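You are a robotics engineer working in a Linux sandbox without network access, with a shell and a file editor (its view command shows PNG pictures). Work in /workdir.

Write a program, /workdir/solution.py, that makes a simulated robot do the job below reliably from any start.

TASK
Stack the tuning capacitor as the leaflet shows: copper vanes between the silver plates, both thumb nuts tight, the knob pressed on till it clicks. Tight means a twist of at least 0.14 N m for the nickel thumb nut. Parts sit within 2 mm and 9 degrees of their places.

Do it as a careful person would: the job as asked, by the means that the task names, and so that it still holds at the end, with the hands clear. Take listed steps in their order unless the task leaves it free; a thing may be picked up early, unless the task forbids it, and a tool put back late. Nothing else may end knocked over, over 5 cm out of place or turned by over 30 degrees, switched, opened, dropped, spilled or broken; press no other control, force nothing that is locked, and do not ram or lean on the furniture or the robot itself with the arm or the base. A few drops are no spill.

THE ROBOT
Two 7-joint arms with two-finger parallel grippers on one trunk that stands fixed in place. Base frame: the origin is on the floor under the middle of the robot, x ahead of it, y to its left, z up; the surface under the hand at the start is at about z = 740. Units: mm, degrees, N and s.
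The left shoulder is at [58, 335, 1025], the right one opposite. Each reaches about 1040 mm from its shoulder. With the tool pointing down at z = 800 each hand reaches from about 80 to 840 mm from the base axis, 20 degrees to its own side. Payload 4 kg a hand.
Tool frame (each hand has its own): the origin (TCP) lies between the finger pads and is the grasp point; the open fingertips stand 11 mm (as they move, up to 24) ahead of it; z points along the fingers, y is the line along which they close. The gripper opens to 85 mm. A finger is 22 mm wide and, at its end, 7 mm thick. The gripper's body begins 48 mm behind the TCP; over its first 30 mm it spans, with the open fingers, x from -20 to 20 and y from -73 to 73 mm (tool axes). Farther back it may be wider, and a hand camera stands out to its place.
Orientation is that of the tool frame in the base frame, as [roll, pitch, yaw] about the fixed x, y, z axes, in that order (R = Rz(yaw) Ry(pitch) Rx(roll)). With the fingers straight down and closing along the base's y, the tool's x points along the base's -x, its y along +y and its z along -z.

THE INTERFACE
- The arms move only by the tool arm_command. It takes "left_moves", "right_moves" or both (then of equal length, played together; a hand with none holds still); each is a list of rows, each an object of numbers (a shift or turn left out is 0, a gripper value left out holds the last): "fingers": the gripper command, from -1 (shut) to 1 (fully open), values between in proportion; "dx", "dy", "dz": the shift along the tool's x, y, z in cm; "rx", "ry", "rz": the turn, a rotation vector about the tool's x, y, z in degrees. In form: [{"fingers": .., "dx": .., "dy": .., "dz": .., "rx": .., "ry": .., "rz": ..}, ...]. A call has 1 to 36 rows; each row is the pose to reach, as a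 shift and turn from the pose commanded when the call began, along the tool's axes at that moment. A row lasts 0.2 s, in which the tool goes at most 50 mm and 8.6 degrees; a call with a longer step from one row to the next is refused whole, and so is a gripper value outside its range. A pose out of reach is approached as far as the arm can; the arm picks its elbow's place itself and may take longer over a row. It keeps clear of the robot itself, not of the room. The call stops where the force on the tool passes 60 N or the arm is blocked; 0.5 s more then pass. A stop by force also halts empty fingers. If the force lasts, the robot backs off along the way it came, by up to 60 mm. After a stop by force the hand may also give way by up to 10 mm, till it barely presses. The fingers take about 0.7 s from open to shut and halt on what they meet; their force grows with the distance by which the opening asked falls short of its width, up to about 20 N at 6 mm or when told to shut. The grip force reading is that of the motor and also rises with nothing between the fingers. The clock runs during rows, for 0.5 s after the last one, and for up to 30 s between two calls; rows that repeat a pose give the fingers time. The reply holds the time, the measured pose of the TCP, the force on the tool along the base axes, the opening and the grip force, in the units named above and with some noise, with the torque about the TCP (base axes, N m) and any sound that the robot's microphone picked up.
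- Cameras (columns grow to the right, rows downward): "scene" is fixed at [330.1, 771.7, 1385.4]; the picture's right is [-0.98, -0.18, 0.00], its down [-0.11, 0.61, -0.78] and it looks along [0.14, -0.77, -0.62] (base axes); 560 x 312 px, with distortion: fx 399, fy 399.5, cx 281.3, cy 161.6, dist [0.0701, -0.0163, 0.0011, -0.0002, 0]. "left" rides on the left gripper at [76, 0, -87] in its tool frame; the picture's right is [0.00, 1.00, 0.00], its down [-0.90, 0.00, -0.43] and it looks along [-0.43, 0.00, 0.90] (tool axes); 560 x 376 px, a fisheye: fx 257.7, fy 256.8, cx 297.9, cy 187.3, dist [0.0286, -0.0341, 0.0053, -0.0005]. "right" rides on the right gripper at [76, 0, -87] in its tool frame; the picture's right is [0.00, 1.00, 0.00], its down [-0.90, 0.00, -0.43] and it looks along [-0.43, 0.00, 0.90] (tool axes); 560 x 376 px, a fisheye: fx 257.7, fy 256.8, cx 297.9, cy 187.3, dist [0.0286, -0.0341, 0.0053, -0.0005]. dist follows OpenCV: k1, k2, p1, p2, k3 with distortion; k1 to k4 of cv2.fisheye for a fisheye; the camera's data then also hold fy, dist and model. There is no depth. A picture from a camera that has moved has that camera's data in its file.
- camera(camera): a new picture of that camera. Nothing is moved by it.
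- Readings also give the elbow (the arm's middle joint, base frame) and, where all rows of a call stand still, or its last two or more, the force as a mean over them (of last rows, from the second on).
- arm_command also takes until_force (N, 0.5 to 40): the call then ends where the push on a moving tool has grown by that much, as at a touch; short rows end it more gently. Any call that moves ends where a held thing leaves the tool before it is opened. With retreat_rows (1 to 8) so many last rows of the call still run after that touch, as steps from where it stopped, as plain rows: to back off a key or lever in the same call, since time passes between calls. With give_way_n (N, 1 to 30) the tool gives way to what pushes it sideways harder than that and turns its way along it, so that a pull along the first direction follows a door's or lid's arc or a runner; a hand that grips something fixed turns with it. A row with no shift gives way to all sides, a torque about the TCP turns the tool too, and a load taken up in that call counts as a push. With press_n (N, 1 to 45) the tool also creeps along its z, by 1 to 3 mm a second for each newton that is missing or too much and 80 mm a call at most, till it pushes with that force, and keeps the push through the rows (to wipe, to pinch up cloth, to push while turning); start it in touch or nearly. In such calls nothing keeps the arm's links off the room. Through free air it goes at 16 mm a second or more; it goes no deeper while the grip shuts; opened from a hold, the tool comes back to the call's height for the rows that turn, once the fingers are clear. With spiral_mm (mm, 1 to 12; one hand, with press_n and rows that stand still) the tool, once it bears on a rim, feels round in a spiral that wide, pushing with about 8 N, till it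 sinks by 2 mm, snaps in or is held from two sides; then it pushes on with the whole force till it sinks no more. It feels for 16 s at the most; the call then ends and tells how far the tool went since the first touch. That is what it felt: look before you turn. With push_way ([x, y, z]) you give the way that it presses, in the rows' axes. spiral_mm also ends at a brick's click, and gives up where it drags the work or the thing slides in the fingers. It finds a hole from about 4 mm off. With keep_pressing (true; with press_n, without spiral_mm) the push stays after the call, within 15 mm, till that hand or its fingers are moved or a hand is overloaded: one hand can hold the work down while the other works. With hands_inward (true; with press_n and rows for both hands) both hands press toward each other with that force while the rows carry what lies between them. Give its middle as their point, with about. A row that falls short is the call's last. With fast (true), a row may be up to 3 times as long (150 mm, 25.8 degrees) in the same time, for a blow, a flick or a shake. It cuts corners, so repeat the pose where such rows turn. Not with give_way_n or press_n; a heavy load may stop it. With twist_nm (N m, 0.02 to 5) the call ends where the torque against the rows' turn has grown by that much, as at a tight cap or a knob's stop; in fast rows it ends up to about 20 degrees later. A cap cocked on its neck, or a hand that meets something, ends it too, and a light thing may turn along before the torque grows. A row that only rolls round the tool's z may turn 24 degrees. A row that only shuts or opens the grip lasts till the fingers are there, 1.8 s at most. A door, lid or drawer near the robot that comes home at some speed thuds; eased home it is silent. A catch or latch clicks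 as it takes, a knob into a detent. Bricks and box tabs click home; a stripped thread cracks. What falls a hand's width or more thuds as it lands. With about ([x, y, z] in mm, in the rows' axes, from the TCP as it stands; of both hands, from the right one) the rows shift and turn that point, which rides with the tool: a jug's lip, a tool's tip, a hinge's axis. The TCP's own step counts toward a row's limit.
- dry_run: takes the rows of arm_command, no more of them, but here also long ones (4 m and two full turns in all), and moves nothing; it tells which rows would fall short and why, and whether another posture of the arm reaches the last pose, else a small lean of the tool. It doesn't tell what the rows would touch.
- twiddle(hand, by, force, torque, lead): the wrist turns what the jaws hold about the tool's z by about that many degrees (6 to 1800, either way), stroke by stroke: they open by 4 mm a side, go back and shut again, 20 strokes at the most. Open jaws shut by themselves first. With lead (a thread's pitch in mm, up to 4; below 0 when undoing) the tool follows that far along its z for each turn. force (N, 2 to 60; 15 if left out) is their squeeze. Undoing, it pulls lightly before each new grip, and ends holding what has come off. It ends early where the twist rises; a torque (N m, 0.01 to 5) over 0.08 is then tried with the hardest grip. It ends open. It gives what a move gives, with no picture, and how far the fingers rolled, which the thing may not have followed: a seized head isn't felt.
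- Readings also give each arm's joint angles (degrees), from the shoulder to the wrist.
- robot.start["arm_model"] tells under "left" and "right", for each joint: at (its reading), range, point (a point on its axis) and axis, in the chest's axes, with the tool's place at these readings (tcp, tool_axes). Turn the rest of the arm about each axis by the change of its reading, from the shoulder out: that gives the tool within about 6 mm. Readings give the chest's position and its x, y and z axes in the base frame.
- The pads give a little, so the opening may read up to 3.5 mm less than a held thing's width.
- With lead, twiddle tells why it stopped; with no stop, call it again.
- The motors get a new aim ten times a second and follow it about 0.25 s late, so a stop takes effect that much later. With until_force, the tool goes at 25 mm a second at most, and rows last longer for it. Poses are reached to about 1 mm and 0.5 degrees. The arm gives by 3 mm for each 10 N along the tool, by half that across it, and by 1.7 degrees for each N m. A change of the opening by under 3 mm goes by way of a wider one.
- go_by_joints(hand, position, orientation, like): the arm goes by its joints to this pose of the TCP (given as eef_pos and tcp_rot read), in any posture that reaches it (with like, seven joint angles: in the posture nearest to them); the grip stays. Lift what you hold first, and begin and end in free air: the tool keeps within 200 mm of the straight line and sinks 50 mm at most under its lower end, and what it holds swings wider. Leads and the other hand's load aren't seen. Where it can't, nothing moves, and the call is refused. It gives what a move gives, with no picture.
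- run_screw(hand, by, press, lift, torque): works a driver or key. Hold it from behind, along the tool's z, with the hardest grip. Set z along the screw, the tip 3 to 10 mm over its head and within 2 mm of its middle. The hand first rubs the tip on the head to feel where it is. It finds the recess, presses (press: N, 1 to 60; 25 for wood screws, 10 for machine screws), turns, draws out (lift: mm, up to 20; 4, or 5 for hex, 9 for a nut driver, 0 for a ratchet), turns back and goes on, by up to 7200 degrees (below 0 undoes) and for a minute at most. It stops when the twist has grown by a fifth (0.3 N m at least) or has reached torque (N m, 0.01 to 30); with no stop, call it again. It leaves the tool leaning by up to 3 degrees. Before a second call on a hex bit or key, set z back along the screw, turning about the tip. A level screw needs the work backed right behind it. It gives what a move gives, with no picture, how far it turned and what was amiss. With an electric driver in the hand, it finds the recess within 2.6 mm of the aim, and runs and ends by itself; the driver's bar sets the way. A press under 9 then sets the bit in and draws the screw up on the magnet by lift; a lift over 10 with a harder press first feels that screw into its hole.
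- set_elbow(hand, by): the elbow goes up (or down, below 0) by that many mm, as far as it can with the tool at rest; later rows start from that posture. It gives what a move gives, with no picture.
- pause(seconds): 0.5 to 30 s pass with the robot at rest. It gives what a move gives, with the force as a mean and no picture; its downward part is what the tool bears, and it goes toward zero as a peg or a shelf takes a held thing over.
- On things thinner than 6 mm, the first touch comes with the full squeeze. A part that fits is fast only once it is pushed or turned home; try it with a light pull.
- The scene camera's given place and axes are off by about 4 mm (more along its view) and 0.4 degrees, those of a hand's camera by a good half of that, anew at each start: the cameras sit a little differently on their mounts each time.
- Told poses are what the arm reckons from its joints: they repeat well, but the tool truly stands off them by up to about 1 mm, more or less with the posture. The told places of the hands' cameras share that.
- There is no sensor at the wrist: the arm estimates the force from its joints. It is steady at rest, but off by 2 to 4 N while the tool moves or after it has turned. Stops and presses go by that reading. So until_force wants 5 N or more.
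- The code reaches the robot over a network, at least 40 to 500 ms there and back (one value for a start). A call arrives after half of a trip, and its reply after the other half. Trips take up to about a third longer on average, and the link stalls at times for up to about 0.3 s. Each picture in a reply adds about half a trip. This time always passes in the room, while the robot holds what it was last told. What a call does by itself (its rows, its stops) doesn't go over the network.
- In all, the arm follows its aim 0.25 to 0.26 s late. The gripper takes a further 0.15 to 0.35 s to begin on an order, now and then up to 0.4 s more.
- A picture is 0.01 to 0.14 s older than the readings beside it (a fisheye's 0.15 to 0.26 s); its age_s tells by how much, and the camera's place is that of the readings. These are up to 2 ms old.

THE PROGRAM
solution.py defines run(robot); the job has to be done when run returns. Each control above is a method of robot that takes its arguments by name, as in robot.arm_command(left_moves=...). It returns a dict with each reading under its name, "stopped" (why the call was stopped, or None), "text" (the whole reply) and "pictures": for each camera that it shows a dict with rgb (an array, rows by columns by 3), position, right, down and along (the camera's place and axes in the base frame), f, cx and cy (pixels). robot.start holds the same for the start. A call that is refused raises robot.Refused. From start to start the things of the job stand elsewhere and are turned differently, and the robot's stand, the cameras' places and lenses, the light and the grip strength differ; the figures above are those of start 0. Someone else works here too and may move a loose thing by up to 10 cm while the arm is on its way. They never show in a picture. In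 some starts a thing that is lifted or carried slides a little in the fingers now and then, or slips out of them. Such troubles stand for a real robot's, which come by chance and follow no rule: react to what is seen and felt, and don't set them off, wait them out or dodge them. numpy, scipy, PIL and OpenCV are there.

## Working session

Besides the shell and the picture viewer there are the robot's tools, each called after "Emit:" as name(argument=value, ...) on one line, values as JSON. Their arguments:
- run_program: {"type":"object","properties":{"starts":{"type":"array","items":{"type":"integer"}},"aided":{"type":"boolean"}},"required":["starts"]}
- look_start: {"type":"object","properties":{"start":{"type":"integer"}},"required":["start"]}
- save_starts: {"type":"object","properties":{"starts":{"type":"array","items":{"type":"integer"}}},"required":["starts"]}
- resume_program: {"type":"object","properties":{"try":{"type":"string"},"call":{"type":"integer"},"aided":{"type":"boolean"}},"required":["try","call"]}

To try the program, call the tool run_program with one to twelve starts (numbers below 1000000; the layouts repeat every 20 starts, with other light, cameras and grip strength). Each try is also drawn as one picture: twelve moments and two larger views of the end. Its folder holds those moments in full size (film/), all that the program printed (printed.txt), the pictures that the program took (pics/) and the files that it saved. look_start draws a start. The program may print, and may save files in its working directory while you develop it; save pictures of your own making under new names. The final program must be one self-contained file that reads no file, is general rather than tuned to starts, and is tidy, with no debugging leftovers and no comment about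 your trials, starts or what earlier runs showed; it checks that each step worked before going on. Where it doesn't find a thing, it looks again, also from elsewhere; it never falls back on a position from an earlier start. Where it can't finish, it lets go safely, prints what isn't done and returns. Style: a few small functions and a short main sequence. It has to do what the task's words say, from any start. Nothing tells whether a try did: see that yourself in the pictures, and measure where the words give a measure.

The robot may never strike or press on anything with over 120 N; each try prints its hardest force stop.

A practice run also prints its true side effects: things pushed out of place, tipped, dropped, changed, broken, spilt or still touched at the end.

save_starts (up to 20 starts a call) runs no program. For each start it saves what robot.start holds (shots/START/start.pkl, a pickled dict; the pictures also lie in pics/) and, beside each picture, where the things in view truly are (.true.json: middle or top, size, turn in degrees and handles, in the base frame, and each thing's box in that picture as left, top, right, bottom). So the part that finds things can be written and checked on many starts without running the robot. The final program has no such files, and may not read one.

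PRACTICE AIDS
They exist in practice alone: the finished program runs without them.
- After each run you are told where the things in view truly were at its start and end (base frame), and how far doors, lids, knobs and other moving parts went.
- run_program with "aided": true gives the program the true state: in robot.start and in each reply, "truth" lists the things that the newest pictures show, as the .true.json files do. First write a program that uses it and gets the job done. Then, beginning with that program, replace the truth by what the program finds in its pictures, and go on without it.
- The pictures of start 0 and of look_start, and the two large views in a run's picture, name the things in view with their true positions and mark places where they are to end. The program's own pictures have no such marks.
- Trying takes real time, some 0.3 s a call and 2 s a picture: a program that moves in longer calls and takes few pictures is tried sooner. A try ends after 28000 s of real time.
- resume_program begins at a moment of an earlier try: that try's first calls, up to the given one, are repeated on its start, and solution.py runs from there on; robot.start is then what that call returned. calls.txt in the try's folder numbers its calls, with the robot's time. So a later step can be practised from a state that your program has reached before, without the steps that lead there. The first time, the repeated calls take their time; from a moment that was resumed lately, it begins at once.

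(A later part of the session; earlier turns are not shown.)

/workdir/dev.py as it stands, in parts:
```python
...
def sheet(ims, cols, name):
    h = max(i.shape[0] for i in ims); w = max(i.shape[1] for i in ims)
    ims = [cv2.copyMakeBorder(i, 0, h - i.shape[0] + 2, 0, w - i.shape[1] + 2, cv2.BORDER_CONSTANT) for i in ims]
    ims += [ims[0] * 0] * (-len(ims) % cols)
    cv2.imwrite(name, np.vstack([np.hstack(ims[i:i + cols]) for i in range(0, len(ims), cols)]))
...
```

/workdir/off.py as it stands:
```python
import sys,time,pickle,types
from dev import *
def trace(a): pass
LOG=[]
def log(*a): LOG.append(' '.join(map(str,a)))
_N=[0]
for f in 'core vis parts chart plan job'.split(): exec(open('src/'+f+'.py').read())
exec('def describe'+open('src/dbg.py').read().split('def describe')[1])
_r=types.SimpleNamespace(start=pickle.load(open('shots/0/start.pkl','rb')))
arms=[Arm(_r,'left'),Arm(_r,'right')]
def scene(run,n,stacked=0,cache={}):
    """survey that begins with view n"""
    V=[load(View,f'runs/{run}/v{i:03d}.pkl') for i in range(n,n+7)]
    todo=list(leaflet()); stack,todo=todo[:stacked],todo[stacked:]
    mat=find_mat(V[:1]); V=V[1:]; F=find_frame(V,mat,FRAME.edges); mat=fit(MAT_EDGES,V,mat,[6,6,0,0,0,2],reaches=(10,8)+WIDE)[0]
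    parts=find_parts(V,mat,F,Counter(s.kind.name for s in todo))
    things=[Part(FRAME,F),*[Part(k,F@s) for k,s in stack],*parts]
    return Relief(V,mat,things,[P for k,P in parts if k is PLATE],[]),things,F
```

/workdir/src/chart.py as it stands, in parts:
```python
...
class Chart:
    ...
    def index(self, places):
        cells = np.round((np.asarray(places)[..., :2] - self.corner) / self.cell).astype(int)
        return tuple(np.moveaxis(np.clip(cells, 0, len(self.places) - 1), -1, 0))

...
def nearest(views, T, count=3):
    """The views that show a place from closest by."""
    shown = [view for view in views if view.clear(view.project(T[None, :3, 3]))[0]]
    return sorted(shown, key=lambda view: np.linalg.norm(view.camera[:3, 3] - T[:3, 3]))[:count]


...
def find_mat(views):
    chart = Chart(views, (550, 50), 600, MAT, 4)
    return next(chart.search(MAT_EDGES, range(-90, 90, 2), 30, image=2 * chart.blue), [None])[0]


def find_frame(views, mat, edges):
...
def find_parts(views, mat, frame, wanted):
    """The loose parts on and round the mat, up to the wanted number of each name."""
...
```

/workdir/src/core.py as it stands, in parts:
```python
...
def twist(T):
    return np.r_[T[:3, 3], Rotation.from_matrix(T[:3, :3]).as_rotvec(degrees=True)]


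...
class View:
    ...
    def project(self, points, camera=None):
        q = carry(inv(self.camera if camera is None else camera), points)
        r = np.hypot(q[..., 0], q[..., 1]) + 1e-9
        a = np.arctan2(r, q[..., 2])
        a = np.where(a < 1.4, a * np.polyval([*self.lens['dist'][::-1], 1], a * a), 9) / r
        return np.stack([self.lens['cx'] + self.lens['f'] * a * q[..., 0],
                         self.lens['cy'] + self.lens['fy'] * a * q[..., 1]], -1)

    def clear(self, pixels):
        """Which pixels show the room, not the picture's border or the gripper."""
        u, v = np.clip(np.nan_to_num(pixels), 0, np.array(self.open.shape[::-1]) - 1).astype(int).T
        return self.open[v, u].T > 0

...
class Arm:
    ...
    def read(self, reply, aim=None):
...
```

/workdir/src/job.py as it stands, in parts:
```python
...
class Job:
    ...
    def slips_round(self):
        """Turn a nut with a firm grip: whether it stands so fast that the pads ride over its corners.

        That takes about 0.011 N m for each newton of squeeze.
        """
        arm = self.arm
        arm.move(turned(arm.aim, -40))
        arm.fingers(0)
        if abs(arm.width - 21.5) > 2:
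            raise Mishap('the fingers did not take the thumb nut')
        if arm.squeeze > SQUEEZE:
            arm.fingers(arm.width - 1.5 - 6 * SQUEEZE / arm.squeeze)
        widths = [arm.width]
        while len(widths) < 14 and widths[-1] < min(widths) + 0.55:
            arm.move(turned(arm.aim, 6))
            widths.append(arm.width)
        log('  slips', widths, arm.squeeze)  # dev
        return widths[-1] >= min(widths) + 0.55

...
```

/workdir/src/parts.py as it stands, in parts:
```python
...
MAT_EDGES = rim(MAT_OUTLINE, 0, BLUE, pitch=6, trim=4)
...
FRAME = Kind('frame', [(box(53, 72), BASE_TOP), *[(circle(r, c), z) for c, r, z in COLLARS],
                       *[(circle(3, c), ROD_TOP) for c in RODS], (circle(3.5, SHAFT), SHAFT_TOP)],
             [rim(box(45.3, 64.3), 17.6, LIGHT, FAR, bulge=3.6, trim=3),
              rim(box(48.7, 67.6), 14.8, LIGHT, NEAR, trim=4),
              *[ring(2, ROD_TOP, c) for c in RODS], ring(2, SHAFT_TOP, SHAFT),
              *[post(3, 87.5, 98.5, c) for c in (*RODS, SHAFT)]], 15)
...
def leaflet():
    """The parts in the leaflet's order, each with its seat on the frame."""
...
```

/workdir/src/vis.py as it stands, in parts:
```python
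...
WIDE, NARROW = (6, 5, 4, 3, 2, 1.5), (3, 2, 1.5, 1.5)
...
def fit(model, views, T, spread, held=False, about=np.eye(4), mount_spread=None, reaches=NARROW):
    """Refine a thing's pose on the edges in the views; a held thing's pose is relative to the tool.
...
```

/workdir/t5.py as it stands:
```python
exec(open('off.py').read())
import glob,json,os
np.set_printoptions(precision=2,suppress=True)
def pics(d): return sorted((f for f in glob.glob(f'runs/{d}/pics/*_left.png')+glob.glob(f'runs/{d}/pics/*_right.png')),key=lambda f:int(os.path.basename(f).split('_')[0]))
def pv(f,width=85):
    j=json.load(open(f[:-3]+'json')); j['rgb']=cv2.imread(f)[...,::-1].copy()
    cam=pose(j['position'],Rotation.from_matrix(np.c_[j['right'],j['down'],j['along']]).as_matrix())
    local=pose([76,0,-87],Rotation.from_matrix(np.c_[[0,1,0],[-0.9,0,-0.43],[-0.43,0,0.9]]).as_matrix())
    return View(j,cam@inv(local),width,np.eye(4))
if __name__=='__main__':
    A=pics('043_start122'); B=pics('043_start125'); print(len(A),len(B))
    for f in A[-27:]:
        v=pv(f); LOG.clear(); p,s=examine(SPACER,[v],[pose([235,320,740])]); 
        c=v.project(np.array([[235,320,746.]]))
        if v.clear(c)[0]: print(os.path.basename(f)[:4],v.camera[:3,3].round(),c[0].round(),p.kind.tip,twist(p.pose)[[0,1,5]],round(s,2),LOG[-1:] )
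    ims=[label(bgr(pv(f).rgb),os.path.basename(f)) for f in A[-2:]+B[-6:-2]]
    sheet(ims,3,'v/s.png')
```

View /workdir/v/s.png

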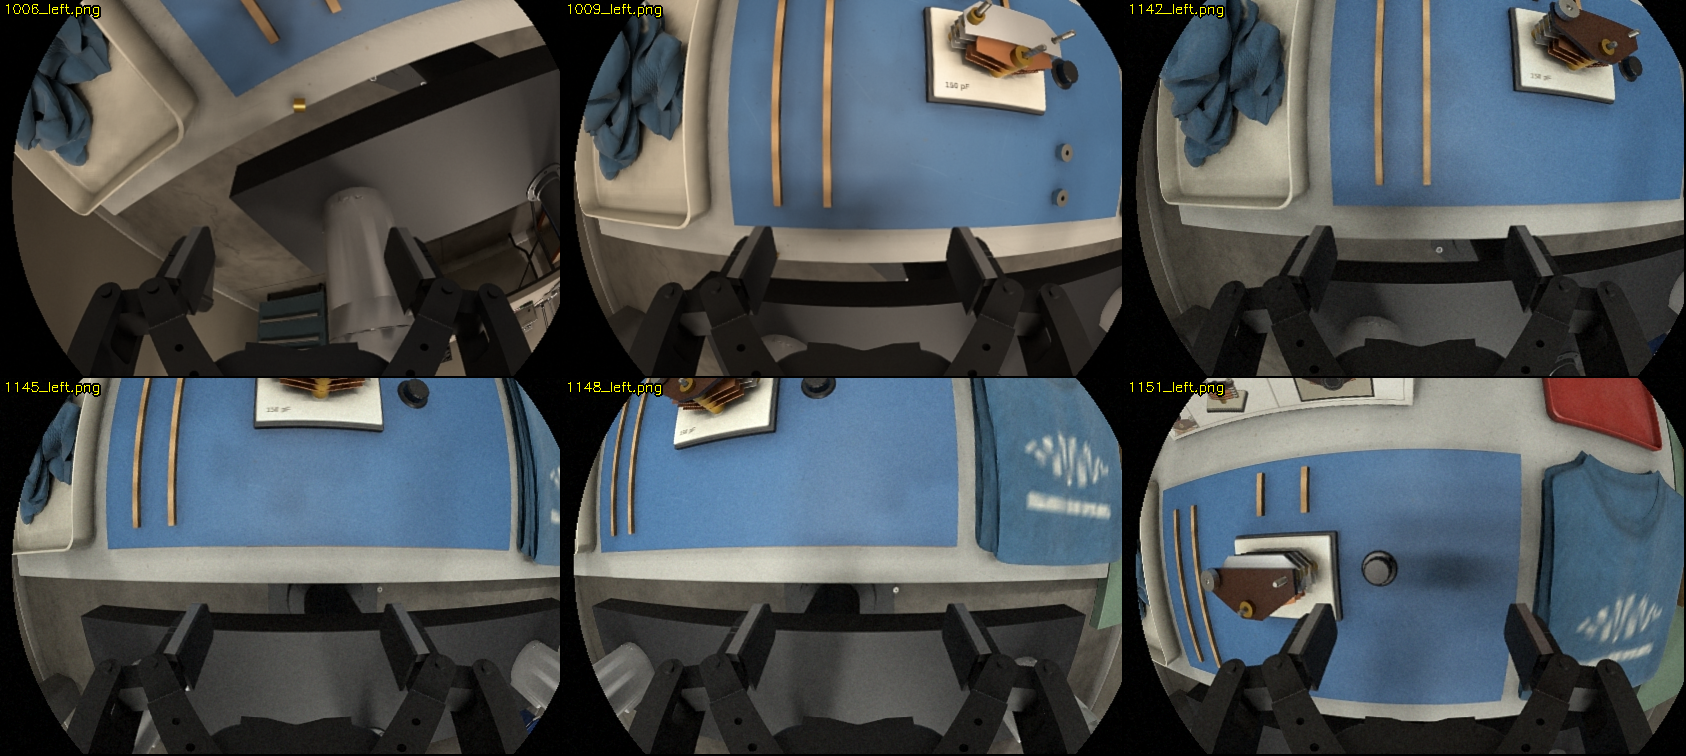

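```bash
cd /workdir; cat > t6.py <<'E'
exec(open('t5.py').read().split("if __name__")[0])
B=pics('043_start125'); print([os.path.basename(f)[:4] for f in B[-16:]])
V=[pv(f) for f in B[-7:]]
print([v.camera[:3,3].round() for v in V])
mat=find_mat(V[:1]); V=V[1:]; steps=list(leaflet()); F=find_frame(V,mat,FRAME.edges); mat=fit(MAT_EDGES,V,mat,[6,6,0,0,0,2],reaches=(10,8)+WIDE)[0]
LOG.clear(); parts=find_parts(V,mat,F,Counter(['thumb nut','knob']))
print(twist(mat),twist(F)); print(*[l[:110] for l in LOG if 'found' in l][-6:],sep='\n')
for k,P in parts: print(k.name,k.family.index(k),twist(P))
P=[P for k,P in parts if k.name=='thumb nut'][0]
ims=[]
for v in nearest(V,P,4)+nearest([pv(f) for f in B[-84:-77]],P,2):
    c=v.project(P[None,:3,3])[0]; z=3; h=60
    ims.append(cv2.warpAffine(bgr(v.rgb),np.array([[z,0,-(c[0]-h)*z],[0,z,-(c[1]-h)*z]]),(2*h*z,2*h*z),flags=cv2.INTER_CUBIC))
sheet(ims,3,'v/s.png')
pickle.dump((mat,F,[(k.name,k.family.index(k),P) for k,P in parts]),open('/tmp/s125.pkl','wb'))
E
python t6.py
```

```text
['1095', '1098', '1109', '1112', '1115', '1118', '1121', '1124', '1127', '1139', '1142', '1145', '1148', '1151', '1154', '1157']
[array([ 455.,  127., 1165.]), array([ 344.,  259., 1036.]), array([ 301.,  110., 1035.]), array([ 301.,  -80., 1036.]), array([ 521.,  -81., 1036.]), array([ 521.,  109., 1035.]), array([ 522.,  299., 1035.])]
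[434.92  86.42 751.     0.     0.     0.12] [456.52  86.32 751.     0.     0.     0.17]
  found thumb nut 2 2 False [467.68 252.31 751.     0.     0.   -89.75] 0.91 0.48
  found thumb nut 2 2 False [499.47 252.54 751.     0.     0.   -87.5 ] 0.91 0.48
  found thumb nut 2 2 False [451.04 252.29 751.     0.     0.   -89.63] 0.91 0.51
  found thumb nut 2 2 False [307.41 252.07 751.     0.     0.    88.97] 0.89 0.5
  found thumb nut 2 2 False [434.03 253.37 751.    -0.    -0.   -93.2 ] 0.89 0.43
  found thumb nut 2 2 False [546.64 310.51 751.     0.     0.    90.51] 0.89 0.56
knob 0 [465.29 -32.44 751.     0.     0.     0.  ]
thumb nut 2 [546.64 310.51 751.     0.     0.    90.51]
```

View /workdir/v/s.png

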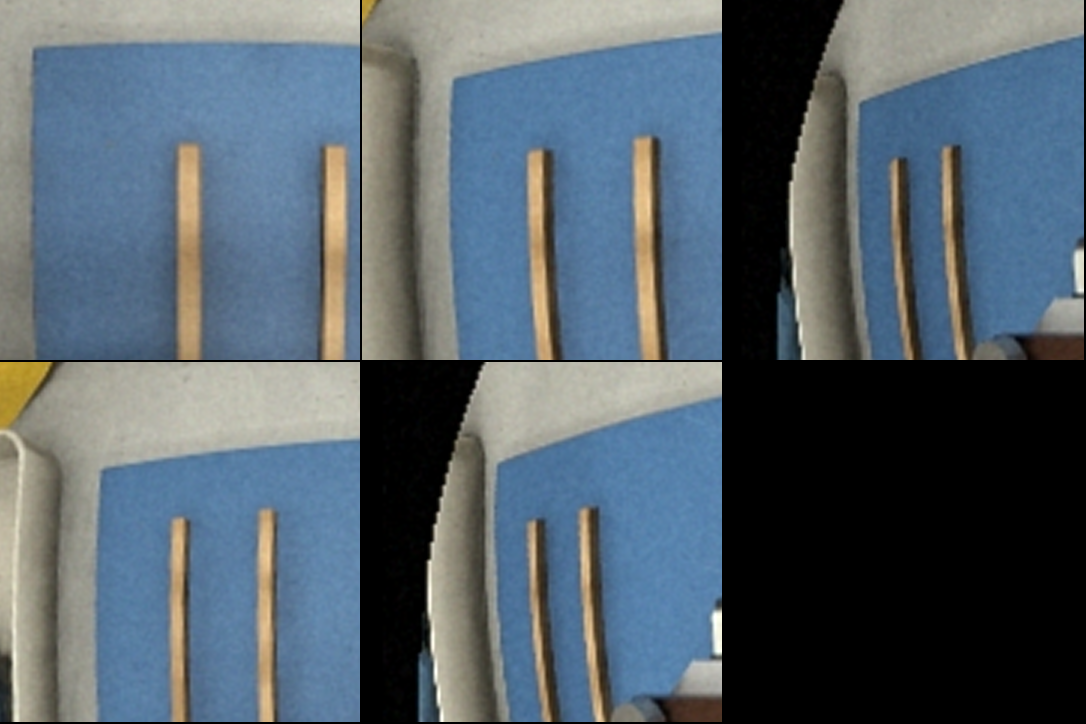

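```bash
cd /workdir && cmp solution.py final_043.py && echo same && grep -n "def inspect" -A48 src/job.py && cat x_lying.py && cat build.py && cat ed.py
```

```text
same
177:    def inspect(self, kind, guesses, grip):
178-        """Look from above at a part that should lie at one of some poses: the part as it is, and the views."""
179-        self.arm.fingers(85)
180-        views = [self.view_at(guesses[-1] @ grip)]
181-        seen, share = examine(SPACER if kind is LYING else kind, views, guesses)
182-        if seen.kind is LYING:
183-            seen, share = examine(SPACER, [self.view_at(lookout(self.arm, guesses[-1][:2, 3], TRAVEL))], guesses)
184-        elif abs(seen.pose[2, 3] - guesses[-1][2, 3]) > 0.5:
185-            views.append(self.look_from(camera_over(self.arm.aim)))
186-            seen, share = examine(kind, views, guesses)
187-        log('  inspect', seen.kind.name, seen.kind.tip, twist(inv(guesses[-1]) @ seen.pose), round(share, 2))  # dev
188-        if share < (0.4 if seen.kind is LYING else 0.55):
189-            raise Mishap(f'the {kind.name} is not where it was')
190-        return seen, views
191-
192-    def slide(self, P):
193-        """Slide a plate that lies too flat to be lifted toward the mat's edge: the plate as it lies then.
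194-
195-        The fingers shut on it lightly and by stages; a firm grip would ride up over it.
196-        """
197-        way = way_to_edge(self.arms, self.relief, P)
198-        plan = plan_slide(self.arms, self.relief, way)
199-        self.ready(plan.arm)
200-        arm, T = self.arm, way[0] @ plan.grip
201-        self.go_above(T)
202-        arm.fingers(plan.width + PLAY)
203-        arm.feel(raised(T, 14), 5, 10)
204-        arm.feel(raised(T, -8), 1.5, 5)
205-        log('  slide', twist(P), '>', twist(way[-1]), describe(plan, way[0]), 'touch', round(arm.tool[2, 3] - T[2, 3], 1))  # dev
206-        if arm.tool[2, 3] > T[2, 3] + 2.5:
207-            self.failed.append(T)
208-            raise Mishap('the fingers met something by the silver plate')
209-        arm.fingers(plan.width + 1.8)
210-        arm.fingers(plan.width - 1.4)
211-        arm.move(raised(arm.aim, -1.2))
212-        for here, there in zip(way, way[1:]):
213-            arm.move(there @ inv(here) @ arm.aim, step=5, until_force=15)
214-            if arm.stopped:
215-                break
216-        self.release()
217-        return self.inspect(PLATE, way, plan.grip)[0]
218-
219-    def push_clear(self, part):
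220-        """Push a part out of a place where the fingers cannot take it; it has to be found anew then."""
221-        plan = plan_push(self.arms, self.relief, part)
222-        log('  push', describe(plan, part.pose), plan.arm and plan.goal[:2, 3])  # dev
223-        self.ready(plan.arm)
224-        arm, T = self.arm, part.pose @ plan.grip
225-        self.failed.append(T)
def run(robot):
    """Dev: only the awkward spacers, stacked straight on the collars."""
    job = Job(robot)
    job.survey()
    odd = [p for p in job.parts if p.kind is LYING]
    job.todo = [Part(SPACER, pose([*RODS[i % 2], 31.8 + 10 * (i // 2)])) for i in range(8)]
    global find_parts
    plain = find_parts
    def find_parts(views, mat, frame, wanted):
        return plain(views, mat, frame, wanted + Counter({k.name: n for k, n in {PLATE: 4, VANE: 3, TOP: 1, KNOB: 1, NUT: 2}.items()}))
    real = Job.place
    def place(self, kind, seat, attempt):
        lying = [p for p in self.parts if p.kind is LYING]
        if lying:
            keepers = [p for p in self.parts if p.kind is SPACER]
            for p in keepers:
                self.parts[[q is p for q in self.parts].index(True)] = Part(Kind('other', SPACER.solids, [SPACER.edges], 10), p.pose)
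        return real(self, kind, seat, attempt)
    Job.place = place
    for _ in odd:
        if not job.do_next():
            break
    job.finish()
    print('lying', len(odd), 'done', len(job.stack))
import sys
s=''.join(open(f'src/{n}.py').read() for n in 'core vis parts chart plan job'.split())
if 'final' in sys.argv:
    s=''.join(l for l in s.splitlines(True) if not l.rstrip().endswith('# dev'))
else:
    s+=open('src/dbg.py').read()
    for extra in sys.argv[1:]: s+='\n'+open(extra).read()
open('solution.py','w').write(s); compile(s,'solution.py','exec'); print(len(s.splitlines()),'lines')
def sub(f,a,b,n=1):
    f='src/'+f+'.py' if '.' not in f else f
    s=open(f).read(); assert s.count(a)==n,(f,a,s.count(a)); open(f,'w').write(s.replace(a,b))
```

```bash
cd /workdir && wc -l src/*.py && cat src/job.py
```

```text
  214 src/chart.py
  208 src/core.py
   23 src/dbg.py
  489 src/job.py
  112 src/parts.py
  262 src/plan.py
  118 src/vis.py
 1426 total


# ---------------------------------------------------------------- the work

Held = namedtuple('Held', 'kind pose width origin')
TWIST, SQUEEZE, THREAD_START = 0.16, 28.0, 5.5


def lookout(arm, spot, height):
    """A tool pose whose camera looks down on a spot, or on the nearest place that the arm can."""
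    for share in np.linspace(0, 1, 21):
        T = pose([0, 0, height], downward(180, -15))
        T[:2, 3] = (1 - share) * np.array(spot) + share * np.array([520, 100]) - carry(T, [76, 0, -87])[:2]
        if arm.posture(T) is not None:
            return T


def camera_over(T):
    """The tool pose that brings the camera to where the fingers were."""
    return at_height(T @ pose([-76, 0, 0]), T[2, 3])


class Job:
    def __init__(self, robot):
        self.robot = robot
        self.arms = [Arm(robot, 'left'), Arm(robot, 'right')]
        self.arm = self.held = self.frame = None
        self.threaded = False
        self.todo, self.stack, self.parts, self.rests, self.failed, self.surveys = list(leaflet()), [], [], [], [], 0

    # -- moving

    def use(self, arm):
        """Park the other arm."""
        if arm is not self.arm:
            self.arms.sort(key=lambda other: other is not arm)
            self.withdraw(self.arms[1])
            self.arm = arm

    def rise(self, arm):
        if arm.aim[2, 3] < TRAVEL - 5:
            arm.move(raised(arm.aim, 10) @ pose([0, 0, -45 * (tilt_of(arm.aim) > 40)]), step=5)
            arm.move(at_height(arm.aim, TRAVEL))
        if tilt_of(arm.aim) > 40:
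            arm.move(steep(arm.aim))

    def withdraw(self, arm):
        self.rise(arm)
        arm.travel(arm.park)

    def check_hold(self):
        if self.held and self.arm.width < self.held.width - 3:
            kind, self.held = self.held.kind, None
            raise Mishap(f'the {kind.name} slipped out of the fingers')

    def go_above(self, T):
        self.rise(self.arm)
        self.check_hold()
        above = at_height(T, max(TRAVEL, T[2, 3]))
        try:
            self.arm.travel(steep(above))
            if tilt_of(above) > 40:
                self.arm.move(above, rest=1)
                self.check_hold()
            if np.abs(twist(inv(above) @ self.arm.tool)).max() > 5:
                raise Mishap('the hand did not get to its place')
        except Mishap:
            self.failed.append(T)
            raise
        self.check_hold()

    def look_from(self, T):
        self.arm.move(T, rest=2)
        self.check_hold()
        return self.arm.look()

    def view_at(self, T):
        self.go_above(T)
        return self.look_from(self.arm.aim)

    # -- looking

    def frame_edges(self):
        """The frame's edges, with those of its uppermost plate or vane, or else of its collars."""
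        flat = [kind.edges + np.r_[seat[:3, 3], np.zeros(10)] for kind, seat in self.stack if not kind.round]
        return np.vstack([FRAME.edges, flat[-1] if flat else COLLAR_EDGES])

    def calibrate(self):
        """Find how the hand camera sits on its mount, from views of the frame from all round."""
        arm = self.arm
        away = np.degrees(np.arctan2(*(self.frame[:2, 3] - arm.shoulder[:2])[::-1]))
        poses = [pose([*self.frame[:2, 3], TRAVEL], downward(away + heading)) for heading in (45, 135, 225, 315)]
        poses = [T for T in poses if arm.posture(T) is not None]
        if len(poses) > 2:
            views = [self.view_at(T) for T in poses] + [self.look_from(camera_over(poses[-1]))]
            F, share = fit(self.frame_edges(), views, self.frame, [5, 5, 0.05, 0, 0, 3],
                           mount_spread=[3, 3, 3, 0.3, 0.3, 0.3], reaches=(10, 8, 6, 5, 4, 3, 3, 2, 1.5, 1.5))
            log('calibrate', arm.side, twist(F), round(share, 2), twist(inv(views[0].told) @ views[0].camera))  # dev
            if share < 0.4:
                raise Mishap('the frame is not where it was')
            self.frame, arm.mount, arm.calibrated = F, inv(views[0].told) @ views[0].camera, True

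    def survey(self):
        """Find the mat, the frame and the loose parts, each time from other places."""
        self.use(next(arm for arm in self.arms if arm.side == 'left'))
        arm, aside = self.arm, 40 * circle(1, n=5)[2 * self.surveys % 5] * (self.surveys > 0)
        self.surveys += 1
        self.rise(arm)
        arm.fingers(85)
        mat = find_mat([self.view_at(lookout(arm, (520, 80) + 2 * aside, 1060))])
        if mat is None:
            raise Mishap('the mat was not found')
        spots = ((-100, 190), (-100, 0), (-100, -190), (120, -190), (120, 0), (120, 190))
        views = [self.view_at(lookout(arm, carry(mat, [*spot, 0])[:2] + aside, 930)) for spot in spots]
        self.frame = find_frame(views, mat, self.frame_edges())
        if self.frame is None:
            raise Mishap('the frame was not found')
        if not arm.calibrated:
            self.calibrate()
        for view in views:
            view.camera = view.told @ arm.mount
        mat = fit(MAT_EDGES, views, mat, [6, 6, 0, 0, 0, 2], reaches=(10, 8) + WIDE)[0]
        self.parts = find_parts(views, mat, self.frame, Counter(step.kind.name for step in self.todo))
        self.rests = self.rests or [P for kind, P in self.parts if kind is PLATE and abs(P[2, 3] - RAIL) < 0.1]
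        self.relief = Relief(views, mat, self.things(), self.rests, self.failed)

    def things(self):
        return [Part(FRAME, self.frame), *[Part(kind, self.frame @ seat) for kind, seat in self.stack], *self.parts]

    def refit_frame(self, views):
        F, share = fit(FRAME.edges, views, self.frame, [3, 3, 1, 0, 0, 2])
        if share < 0.7:
            guesses = [self.frame @ pose([x, y, 0]) for x, y in product((0, -7, 7), repeat=2)]
            others = [fit(FRAME.edges, views, T, [3, 3, 1, 0, 0, 3], reaches=WIDE) for T in guesses]
            F, share = best_of([(F, share), *others])
        log('  frame', twist(inv(self.frame) @ F), round(share, 2))  # dev
        if share < 0.45:
            raise Mishap('the frame is not where it was')
        self.frame = F

    def look_on_frame(self, kind, seat, poses):
        """Look from some tool poses for a part on its rods or shaft, on its seat or above: its pose, or None."""
        views = [self.look_from(T) for T in poses]
        self.refit_frame(views)
        guesses = [self.frame @ at_height(seat, z) for z in np.arange(seat[2, 3], tip_under(kind), 3)]
        fits = [fit(kind.edges, views, T, spread(kind, 0.5, 3)) for T in guesses]
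        P, share = best_of((P, share) for P, share in fits if P[2, 3] > guesses[0][2, 3] - 4)
        log('  on frame', P is not None and twist(inv(self.frame @ seat) @ P), round(share, 2))  # dev
        if kind is PLATE and self.threaded and share < 0.56 and hides_brass(views, guesses[0]):
            return guesses[0]
        return P if share > (0.42 - 0.25 * glare(views, kind, guesses[0]) if self.threaded else 0.56) else None

    def find_on_frame(self, kind, seat):
        """Hover over a seat with the handier arm and look for a part there."""
        spot = [*(self.frame @ seat)[:2, 3], TRAVEL - 10]
        choices = [(arm, pose(spot, downward(heading))) for arm in self.arms for heading in ALL_ROUND]
        arm, T = min(choices, key=lambda choice: strain(*choice) + 0.4 * (choice[0] is not self.arm))
        self.ready(arm)
        self.go_above(T)
        arm.fingers(50)
        return self.look_on_frame(kind, seat, (camera_over(T), T))

    def seated(self, kind, seat):
        """Look whether the part that was just let go lies on its seat."""
        P = self.look_on_frame(kind, seat, (self.arm.aim, camera_over(self.arm.aim)))
        return P is not None and P[2, 3] < (self.frame @ seat)[2, 3] + 3.5

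    # -- handling

    def ready(self, arm):
        if arm is None:
            raise Mishap('a part lies where the fingers cannot take it')
        self.use(arm)
        if not arm.calibrated:
            self.calibrate()

    def inspect(self, kind, guesses, grip):
        """Look from above at a part that should lie at one of some poses: the part as it is, and the views."""
        self.arm.fingers(85)
        views = [self.view_at(guesses[-1] @ grip)]
        seen, share = examine(SPACER if kind is LYING else kind, views, guesses)
        if seen.kind is LYING:
            seen, share = examine(SPACER, [self.view_at(lookout(self.arm, guesses[-1][:2, 3], TRAVEL))], guesses)
        elif abs(seen.pose[2, 3] - guesses[-1][2, 3]) > 0.5:
            views.append(self.look_from(camera_over(self.arm.aim)))
            seen, share = examine(kind, views, guesses)
        log('  inspect', seen.kind.name, seen.kind.tip, twist(inv(guesses[-1]) @ seen.pose), round(share, 2))  # dev
        if share < (0.4 if seen.kind is LYING else 0.55):
            raise Mishap(f'the {kind.name} is not where it was')
        return seen, views

    def slide(self, P):
        """Slide a plate that lies too flat to be lifted toward the mat's edge: the plate as it lies then.

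        The fingers shut on it lightly and by stages; a firm grip would ride up over it.
        """
        way = way_to_edge(self.arms, self.relief, P)
        plan = plan_slide(self.arms, self.relief, way)
        self.ready(plan.arm)
        arm, T = self.arm, way[0] @ plan.grip
        self.go_above(T)
        arm.fingers(plan.width + PLAY)
        arm.feel(raised(T, 14), 5, 10)
        arm.feel(raised(T, -8), 1.5, 5)
        log('  slide', twist(P), '>', twist(way[-1]), describe(plan, way[0]), 'touch', round(arm.tool[2, 3] - T[2, 3], 1))  # dev
        if arm.tool[2, 3] > T[2, 3] + 2.5:
            self.failed.append(T)
            raise Mishap('the fingers met something by the silver plate')
        arm.fingers(plan.width + 1.8)
        arm.fingers(plan.width - 1.4)
        arm.move(raised(arm.aim, -1.2))
        for here, there in zip(way, way[1:]):
            arm.move(there @ inv(here) @ arm.aim, step=5, until_force=15)
            if arm.stopped:
                break
        self.release()
        return self.inspect(PLATE, way, plan.grip)[0]

    def push_clear(self, part):
        """Push a part out of a place where the fingers cannot take it; it has to be found anew then."""
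        plan = plan_push(self.arms, self.relief, part)
        log('  push', describe(plan, part.pose), plan.arm and plan.goal[:2, 3])  # dev
        self.ready(plan.arm)
        arm, T = self.arm, part.pose @ plan.grip
        self.failed.append(T)
        self.go_above(T)
        arm.fingers(0)
        arm.feel(raised(T, 14), 5, 10)
        arm.feel(T, 2, 6)
        if arm.tool[2, 3] < T[2, 3] + 2.5:
            arm.move(plan.goal @ plan.grip, step=3, until_force=8)
        self.rise(arm)
        raise Mishap(f'the {part.kind.name} lay too close to something and was pushed clear')

    def pick(self, part, plan, views):
        """Go down to a part, look again from close by and shut the fingers on it."""
        arm, (kind, P) = self.arm, part
        T = P @ plan.grip

        def require(condition, trouble):
            if not condition:
                self.failed.append(T)
                raise Mishap(trouble)

        self.go_above(T)
        arm.fingers(plan.width + PLAY)
        arm.feel(raised(T, 25), 5, 10)
        require(not arm.stopped, f'the hand met something on its way to the {kind.name}')
        P, share = confirm(part, views + [self.look_from(arm.aim)])
        log('  near', twist(inv(part.pose) @ P), round(share, 2))  # dev
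        require(share > 0.4, f'the {kind.name} is not where it was')
        T = P @ plan.grip
        arm.feel(raised(T, 14), 5, 10)
        arm.feel(T, 2, 6)
        require(arm.tool[2, 3] < T[2, 3] + 2.5, f'the fingers met something by the {kind.name}')
        if arm.stopped:
            arm.move(raised(arm.aim, 1))
        arm.fingers(0)
        taken = abs(arm.width - plan.width) < 4.5
        if not taken:
            arm.fingers(max(arm.width, plan.width) + PLAY)
        require(taken, f'the fingers did not take the {kind.name}')
        H, share = fit(kind.edges, [arm.look()], inv(arm.tool) @ P, spread(kind, 2, 0.1), held=True)
        log('  held', twist(inv(P) @ arm.tool @ H), round(share, 2), 'width', arm.width, arm.squeeze)  # dev
        self.held = Held(kind, H, arm.width, arm.tool)

    def release(self):
        self.arm.fingers(self.arm.width + PLAY + 1)
        self.held = None
        self.rise(self.arm)

    def set_down(self, T):
        """Put the held part down, the tool ending at a pose or where the part touches."""
        arm = self.arm
        if np.abs(twist(inv(arm.aim) @ T)).max() < 25:
            arm.move(raised(arm.aim, 12), step=4)
        else:
            self.go_above(T)
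        arm.feel(raised(T, 12), 5, 10)
        self.check_hold()
        arm.feel(raised(T, -1), 2, 5)
        self.release()

    def settle(self, T):
        """Come to rest at a pose more exactly than a single move does."""
        for _ in range(4):
            self.arm.move(T, rest=1)
            if np.hypot(*(self.arm.tool[:2, 3] - T[:2, 3])) < 0.45:
                break
            self.arm.move(raised(T, 1.5))

    def refit_held(self, views):
        """See how the part sits in the fingers now; it may have slid down and swung between the pads."""
        kind, H = self.held.kind, self.held.pose
        same = fit(kind.edges, views, H, [0.3, 0.3, 0.1, 0, 0, 0 if kind.round else 0.5], held=True)[0]
        share = fit(kind.edges, views[-1:], same, spread(kind, 0.1), held=True)[1]
        pads = inv(H) @ pose([0, 0, fingertips(self.held.width) - 5])
        swing = [0.4, 0.2, 2, 0.3, 8, 0 if kind.round else 1]
        slid, better = best_of(fit(kind.edges, views[-1:], H @ pose([0, 0, -down]), swing,
                                   held=True, about=pads, reaches=WIDE) for down in (0, 2.5, 5))
        log('  same', twist(inv(H) @ same), round(share, 2), 'slid', twist(inv(H) @ slid), round(better, 2))  # dev
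        moved = np.linalg.norm((same - H)[:3, 3]) > 0.6 or better > share + 0.1
        likely = (inv(H) @ slid)[2, 3] < 1 or better > share + 0.25
        self.held = self.held._replace(pose=slid if moved and likely else same)

    def thread(self, seat):
        """Bring the held part over its rods or shaft and a little way on to them."""
        arm, kind = self.arm, self.held.kind

        def tool(above_tip):
            return self.frame @ at_height(seat, tip_under(kind) + above_tip) @ inv(self.held.pose)

        hover = 20 + 0.3 * kind.radius
        self.go_above(tool(hover + 10))
        for attempt in range(3):
            views = [self.look_from(T) for T in (camera_over(tool(hover)), tool(hover))]
            self.refit_frame(views)
            self.refit_held(views)
            arm.clicked = False
            arm.move(tool(8))
            self.settle(tool(2.5))
            arm.move(tool(-8), step=0.8, until_force=8 if attempt else 6)
            if attempt == 2 and arm.tool[2, 3] > tool(-5)[2, 3]:
                log('  SPIRAL at', arm.tool[2, 3] - tool(0)[2, 3])  # dev
                arm.move(raised(arm.aim, 1))
                arm.move(arm.aim, rest=2, press_n=6, spiral_mm=2, push_way=(-arm.aim[2, :3]).tolist())
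            self.check_hold()
            off = arm.tool[:3, 3] - tool(0)[:3, 3]
            if off[2] < -5 and np.hypot(*off[:2]) < 3:
                self.held, self.threaded = self.held._replace(origin=None), True
                return
            log('  BLOCKED at', off); arm.look()  # dev
            arm.move(at_height(arm.aim, tool(hover)[2, 3]), step=5)
        raise Mishap(f'the {kind.name} does not go on')

    def lower(self, seat, drop):
        """Let the held part down its rods or shaft and let go; the knob is pressed home."""
        arm, T = self.arm, self.frame @ seat @ inv(self.held.pose)
        if self.held.kind is KNOB:
            arm.move(raised(T, -4.5), step=0.8, until_force=12)
        elif arm.tool[2, 3] > T[2, 3] + drop + 0.7:
            arm.feel(raised(T, drop + 0.7), 3, 8)
        log('  down', round(arm.tool[2, 3] - T[2, 3], 1), round(drop, 1), arm.stopped and 'STOPPED' or '', arm.clicked or '')  # dev
        self.release()

    def run_down(self):
        """Turn a nut down its rod for some turns: whether the twist rose."""
        with suppress(Mishap):
            self.arm.call(self.robot.twiddle, hand=self.arm.side, by=900, force=12, torque=TWIST, lead=1.0)
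        log('  twiddle', self.arm.reply['text'].split('\n')[-2:])  # dev
        return bool(self.arm.stopped)

    def slips_round(self):
        """Turn a nut with a firm grip: whether it stands so fast that the pads ride over its corners.

        That takes about 0.011 N m for each newton of squeeze.
        """
        arm = self.arm
        arm.move(turned(arm.aim, -40))
        arm.fingers(0)
        if abs(arm.width - 21.5) > 2:
            raise Mishap('the fingers did not take the thumb nut')
        if arm.squeeze > SQUEEZE:
            arm.fingers(arm.width - 1.5 - 6 * SQUEEZE / arm.squeeze)
        widths = [arm.width]
        while len(widths) < 14 and widths[-1] < min(widths) + 0.55:
            arm.move(turned(arm.aim, 6))
            widths.append(arm.width)
        log('  slips', widths, arm.squeeze)  # dev
        return widths[-1] >= min(widths) + 0.55

    def tighten(self, seat):
        """Run a nut down its rod till the twist rises, then on till the fingers can turn it no farther."""
        snug = False
        for _ in range(8):
            P = self.find_on_frame(NUT, seat)
            if P is None:
                raise Mishap('the thumb nut is not on its rod')
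            arm, T = self.arm, pose(P[:3, 3] + (4 + fingertips(22)) * UP, self.arm.aim[:3, :3])
            arm.fingers(22 + PLAY + 2)
            self.settle(raised(T, 12))
            arm.feel(T, 3, 8)
            tight = snug and self.slips_round()
            snug = not snug and (self.run_down() or P[2, 3] < (self.frame @ seat)[2, 3] + 1.5)
            self.release()
            if tight:
                return
        raise Mishap('the thumb nut does not come tight')

    def fetch(self, part, seat):
        """Take up a part so that it can go on its seat, moving it first if need be: its plan."""
        self.parts = [other for other in self.parts if other is not part]
        for _ in range(12 if part.kind is PLATE else 4):
            self.relief.stand(self.things(), part.pose)
            plan = plan_for(self.arms, self.relief, part, self.frame @ seat)[0]
            if part.kind is PLATE and plan.cost > 6:
                part = self.slide(part.pose)
                continue
            if plan.arm is None:
                self.push_clear(part)
            self.ready(plan.arm)
            part, views = self.inspect(part.kind, [part.pose], plan.grip)
            plan, final = plan_for(self.arms, self.relief, part, self.frame @ seat)
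            log('  plan', final, describe(plan, part.pose))  # dev
            if plan.arm is self.arm:
                self.pick(part, plan, views)
                if final:
                    return plan
                self.set_down(plan.goal @ plan.grip)
                part = laid(part.kind, plan.goal)
        raise Mishap(f'the {part.kind.name} cannot be taken well')

    def push_down(self, part, seat):
        """Take hold of a part that has stuck on its rods or shaft and bring it down."""
        self.relief.stand(self.things(), part.pose)
        seat = turned(seat, yaw_of(inv(self.frame) @ part.pose) if part.kind.round else 0)
        plan = best_plan(self.relief, part.pose, holds(self.arms, self.relief, part), [self.frame @ seat], np.inf)
        self.ready(plan.arm)
        self.pick(part, plan, [])
        self.held = self.held._replace(origin=None)
        self.lower(seat, plan.drop)

    def place(self, kind, seat, attempt):
        """Put a part on its seat, or finish that where an earlier attempt left it on the frame."""
        loose = sorted((part for part in self.parts if part.kind.name == kind.name),
                       key=lambda part: (part.kind.tip + (kind is PLATE and part.pose[2, 3] < RAIL - 2),
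                                         np.linalg.norm((part.pose - self.frame)[:2, 3])))
        rest = raised(seat, THREAD_START) if kind is NUT else seat
        one_short = len(loose) < sum(step.kind is kind for step in self.todo)
        P = self.find_on_frame(kind, seat) if attempt and (self.threaded or one_short) else None
        if P is None and (not loose or (self.threaded and one_short)):
            raise Mishap(f'a {kind.name} is missing')
        if P is None:
            plan = self.fetch(loose[attempt % len(loose)], rest)
            rest = turned(rest, yaw_of(inv(self.frame) @ plan.goal) if kind.round else 0)
            self.thread(rest)
            self.lower(rest, plan.drop)
        elif P[2, 3] > (self.frame @ rest)[2, 3] + 3 or (kind is KNOB and not self.clicked()):
            self.push_down(Part(kind, P), rest)
        elif kind is not NUT:
            return
        if kind is NUT:
            self.tighten(seat)
        if not self.seated(kind, seat) or (kind is KNOB and not self.clicked()):
            raise Mishap(f'the {kind.name} is not on its seat')

    def clicked(self):
        return any(arm.clicked for arm in self.arms)

    def let_go(self):
        """Put back what is held, and lift the hand."""
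        if self.held and self.held.origin is not None:
            self.rise(self.arm)
            self.set_down(self.held.origin)
        elif self.held or (self.arm and self.arm.aim[2, 3] < TRAVEL - 15):
            self.release()

    def do_next(self):
        """Do the leaflet's next step, looking round anew after each mishap: whether it is done."""
        (kind, seat), self.threaded = self.todo[0], False
        for attempt in range(12):
            log('STEP', len(self.stack), kind.name, attempt, self.arms[0].reply['t'])  # dev
            try:
                if attempt or not self.surveys:
                    self.let_go()
                    self.survey()
                self.place(kind, seat, attempt)
                self.stack.append(self.todo.pop(0))
                return True
            except (Mishap, self.robot.Refused) as trouble:
                log('MISHAP', trouble, self.arms[0].reply['t'])  # dev
                print(f'Step {len(self.stack) + 1}: {trouble}')
            for arm in self.arms:
                arm.calibrated &= attempt != 2
        return False

    def finish(self):
        """Let go and take both hands clear."""
        for action in (self.let_go, self.let_go, *[partial(self.withdraw, arm) for arm in self.arms]):
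            with suppress(Mishap, self.robot.Refused):
                action()


def run(robot):
    job = Job(robot)
    while job.todo and job.do_next():
        pass
    job.finish()
    print('Not done: ' + ', '.join(step.kind.name for step in job.todo) if job.todo else 'The capacitor is stacked.')
```

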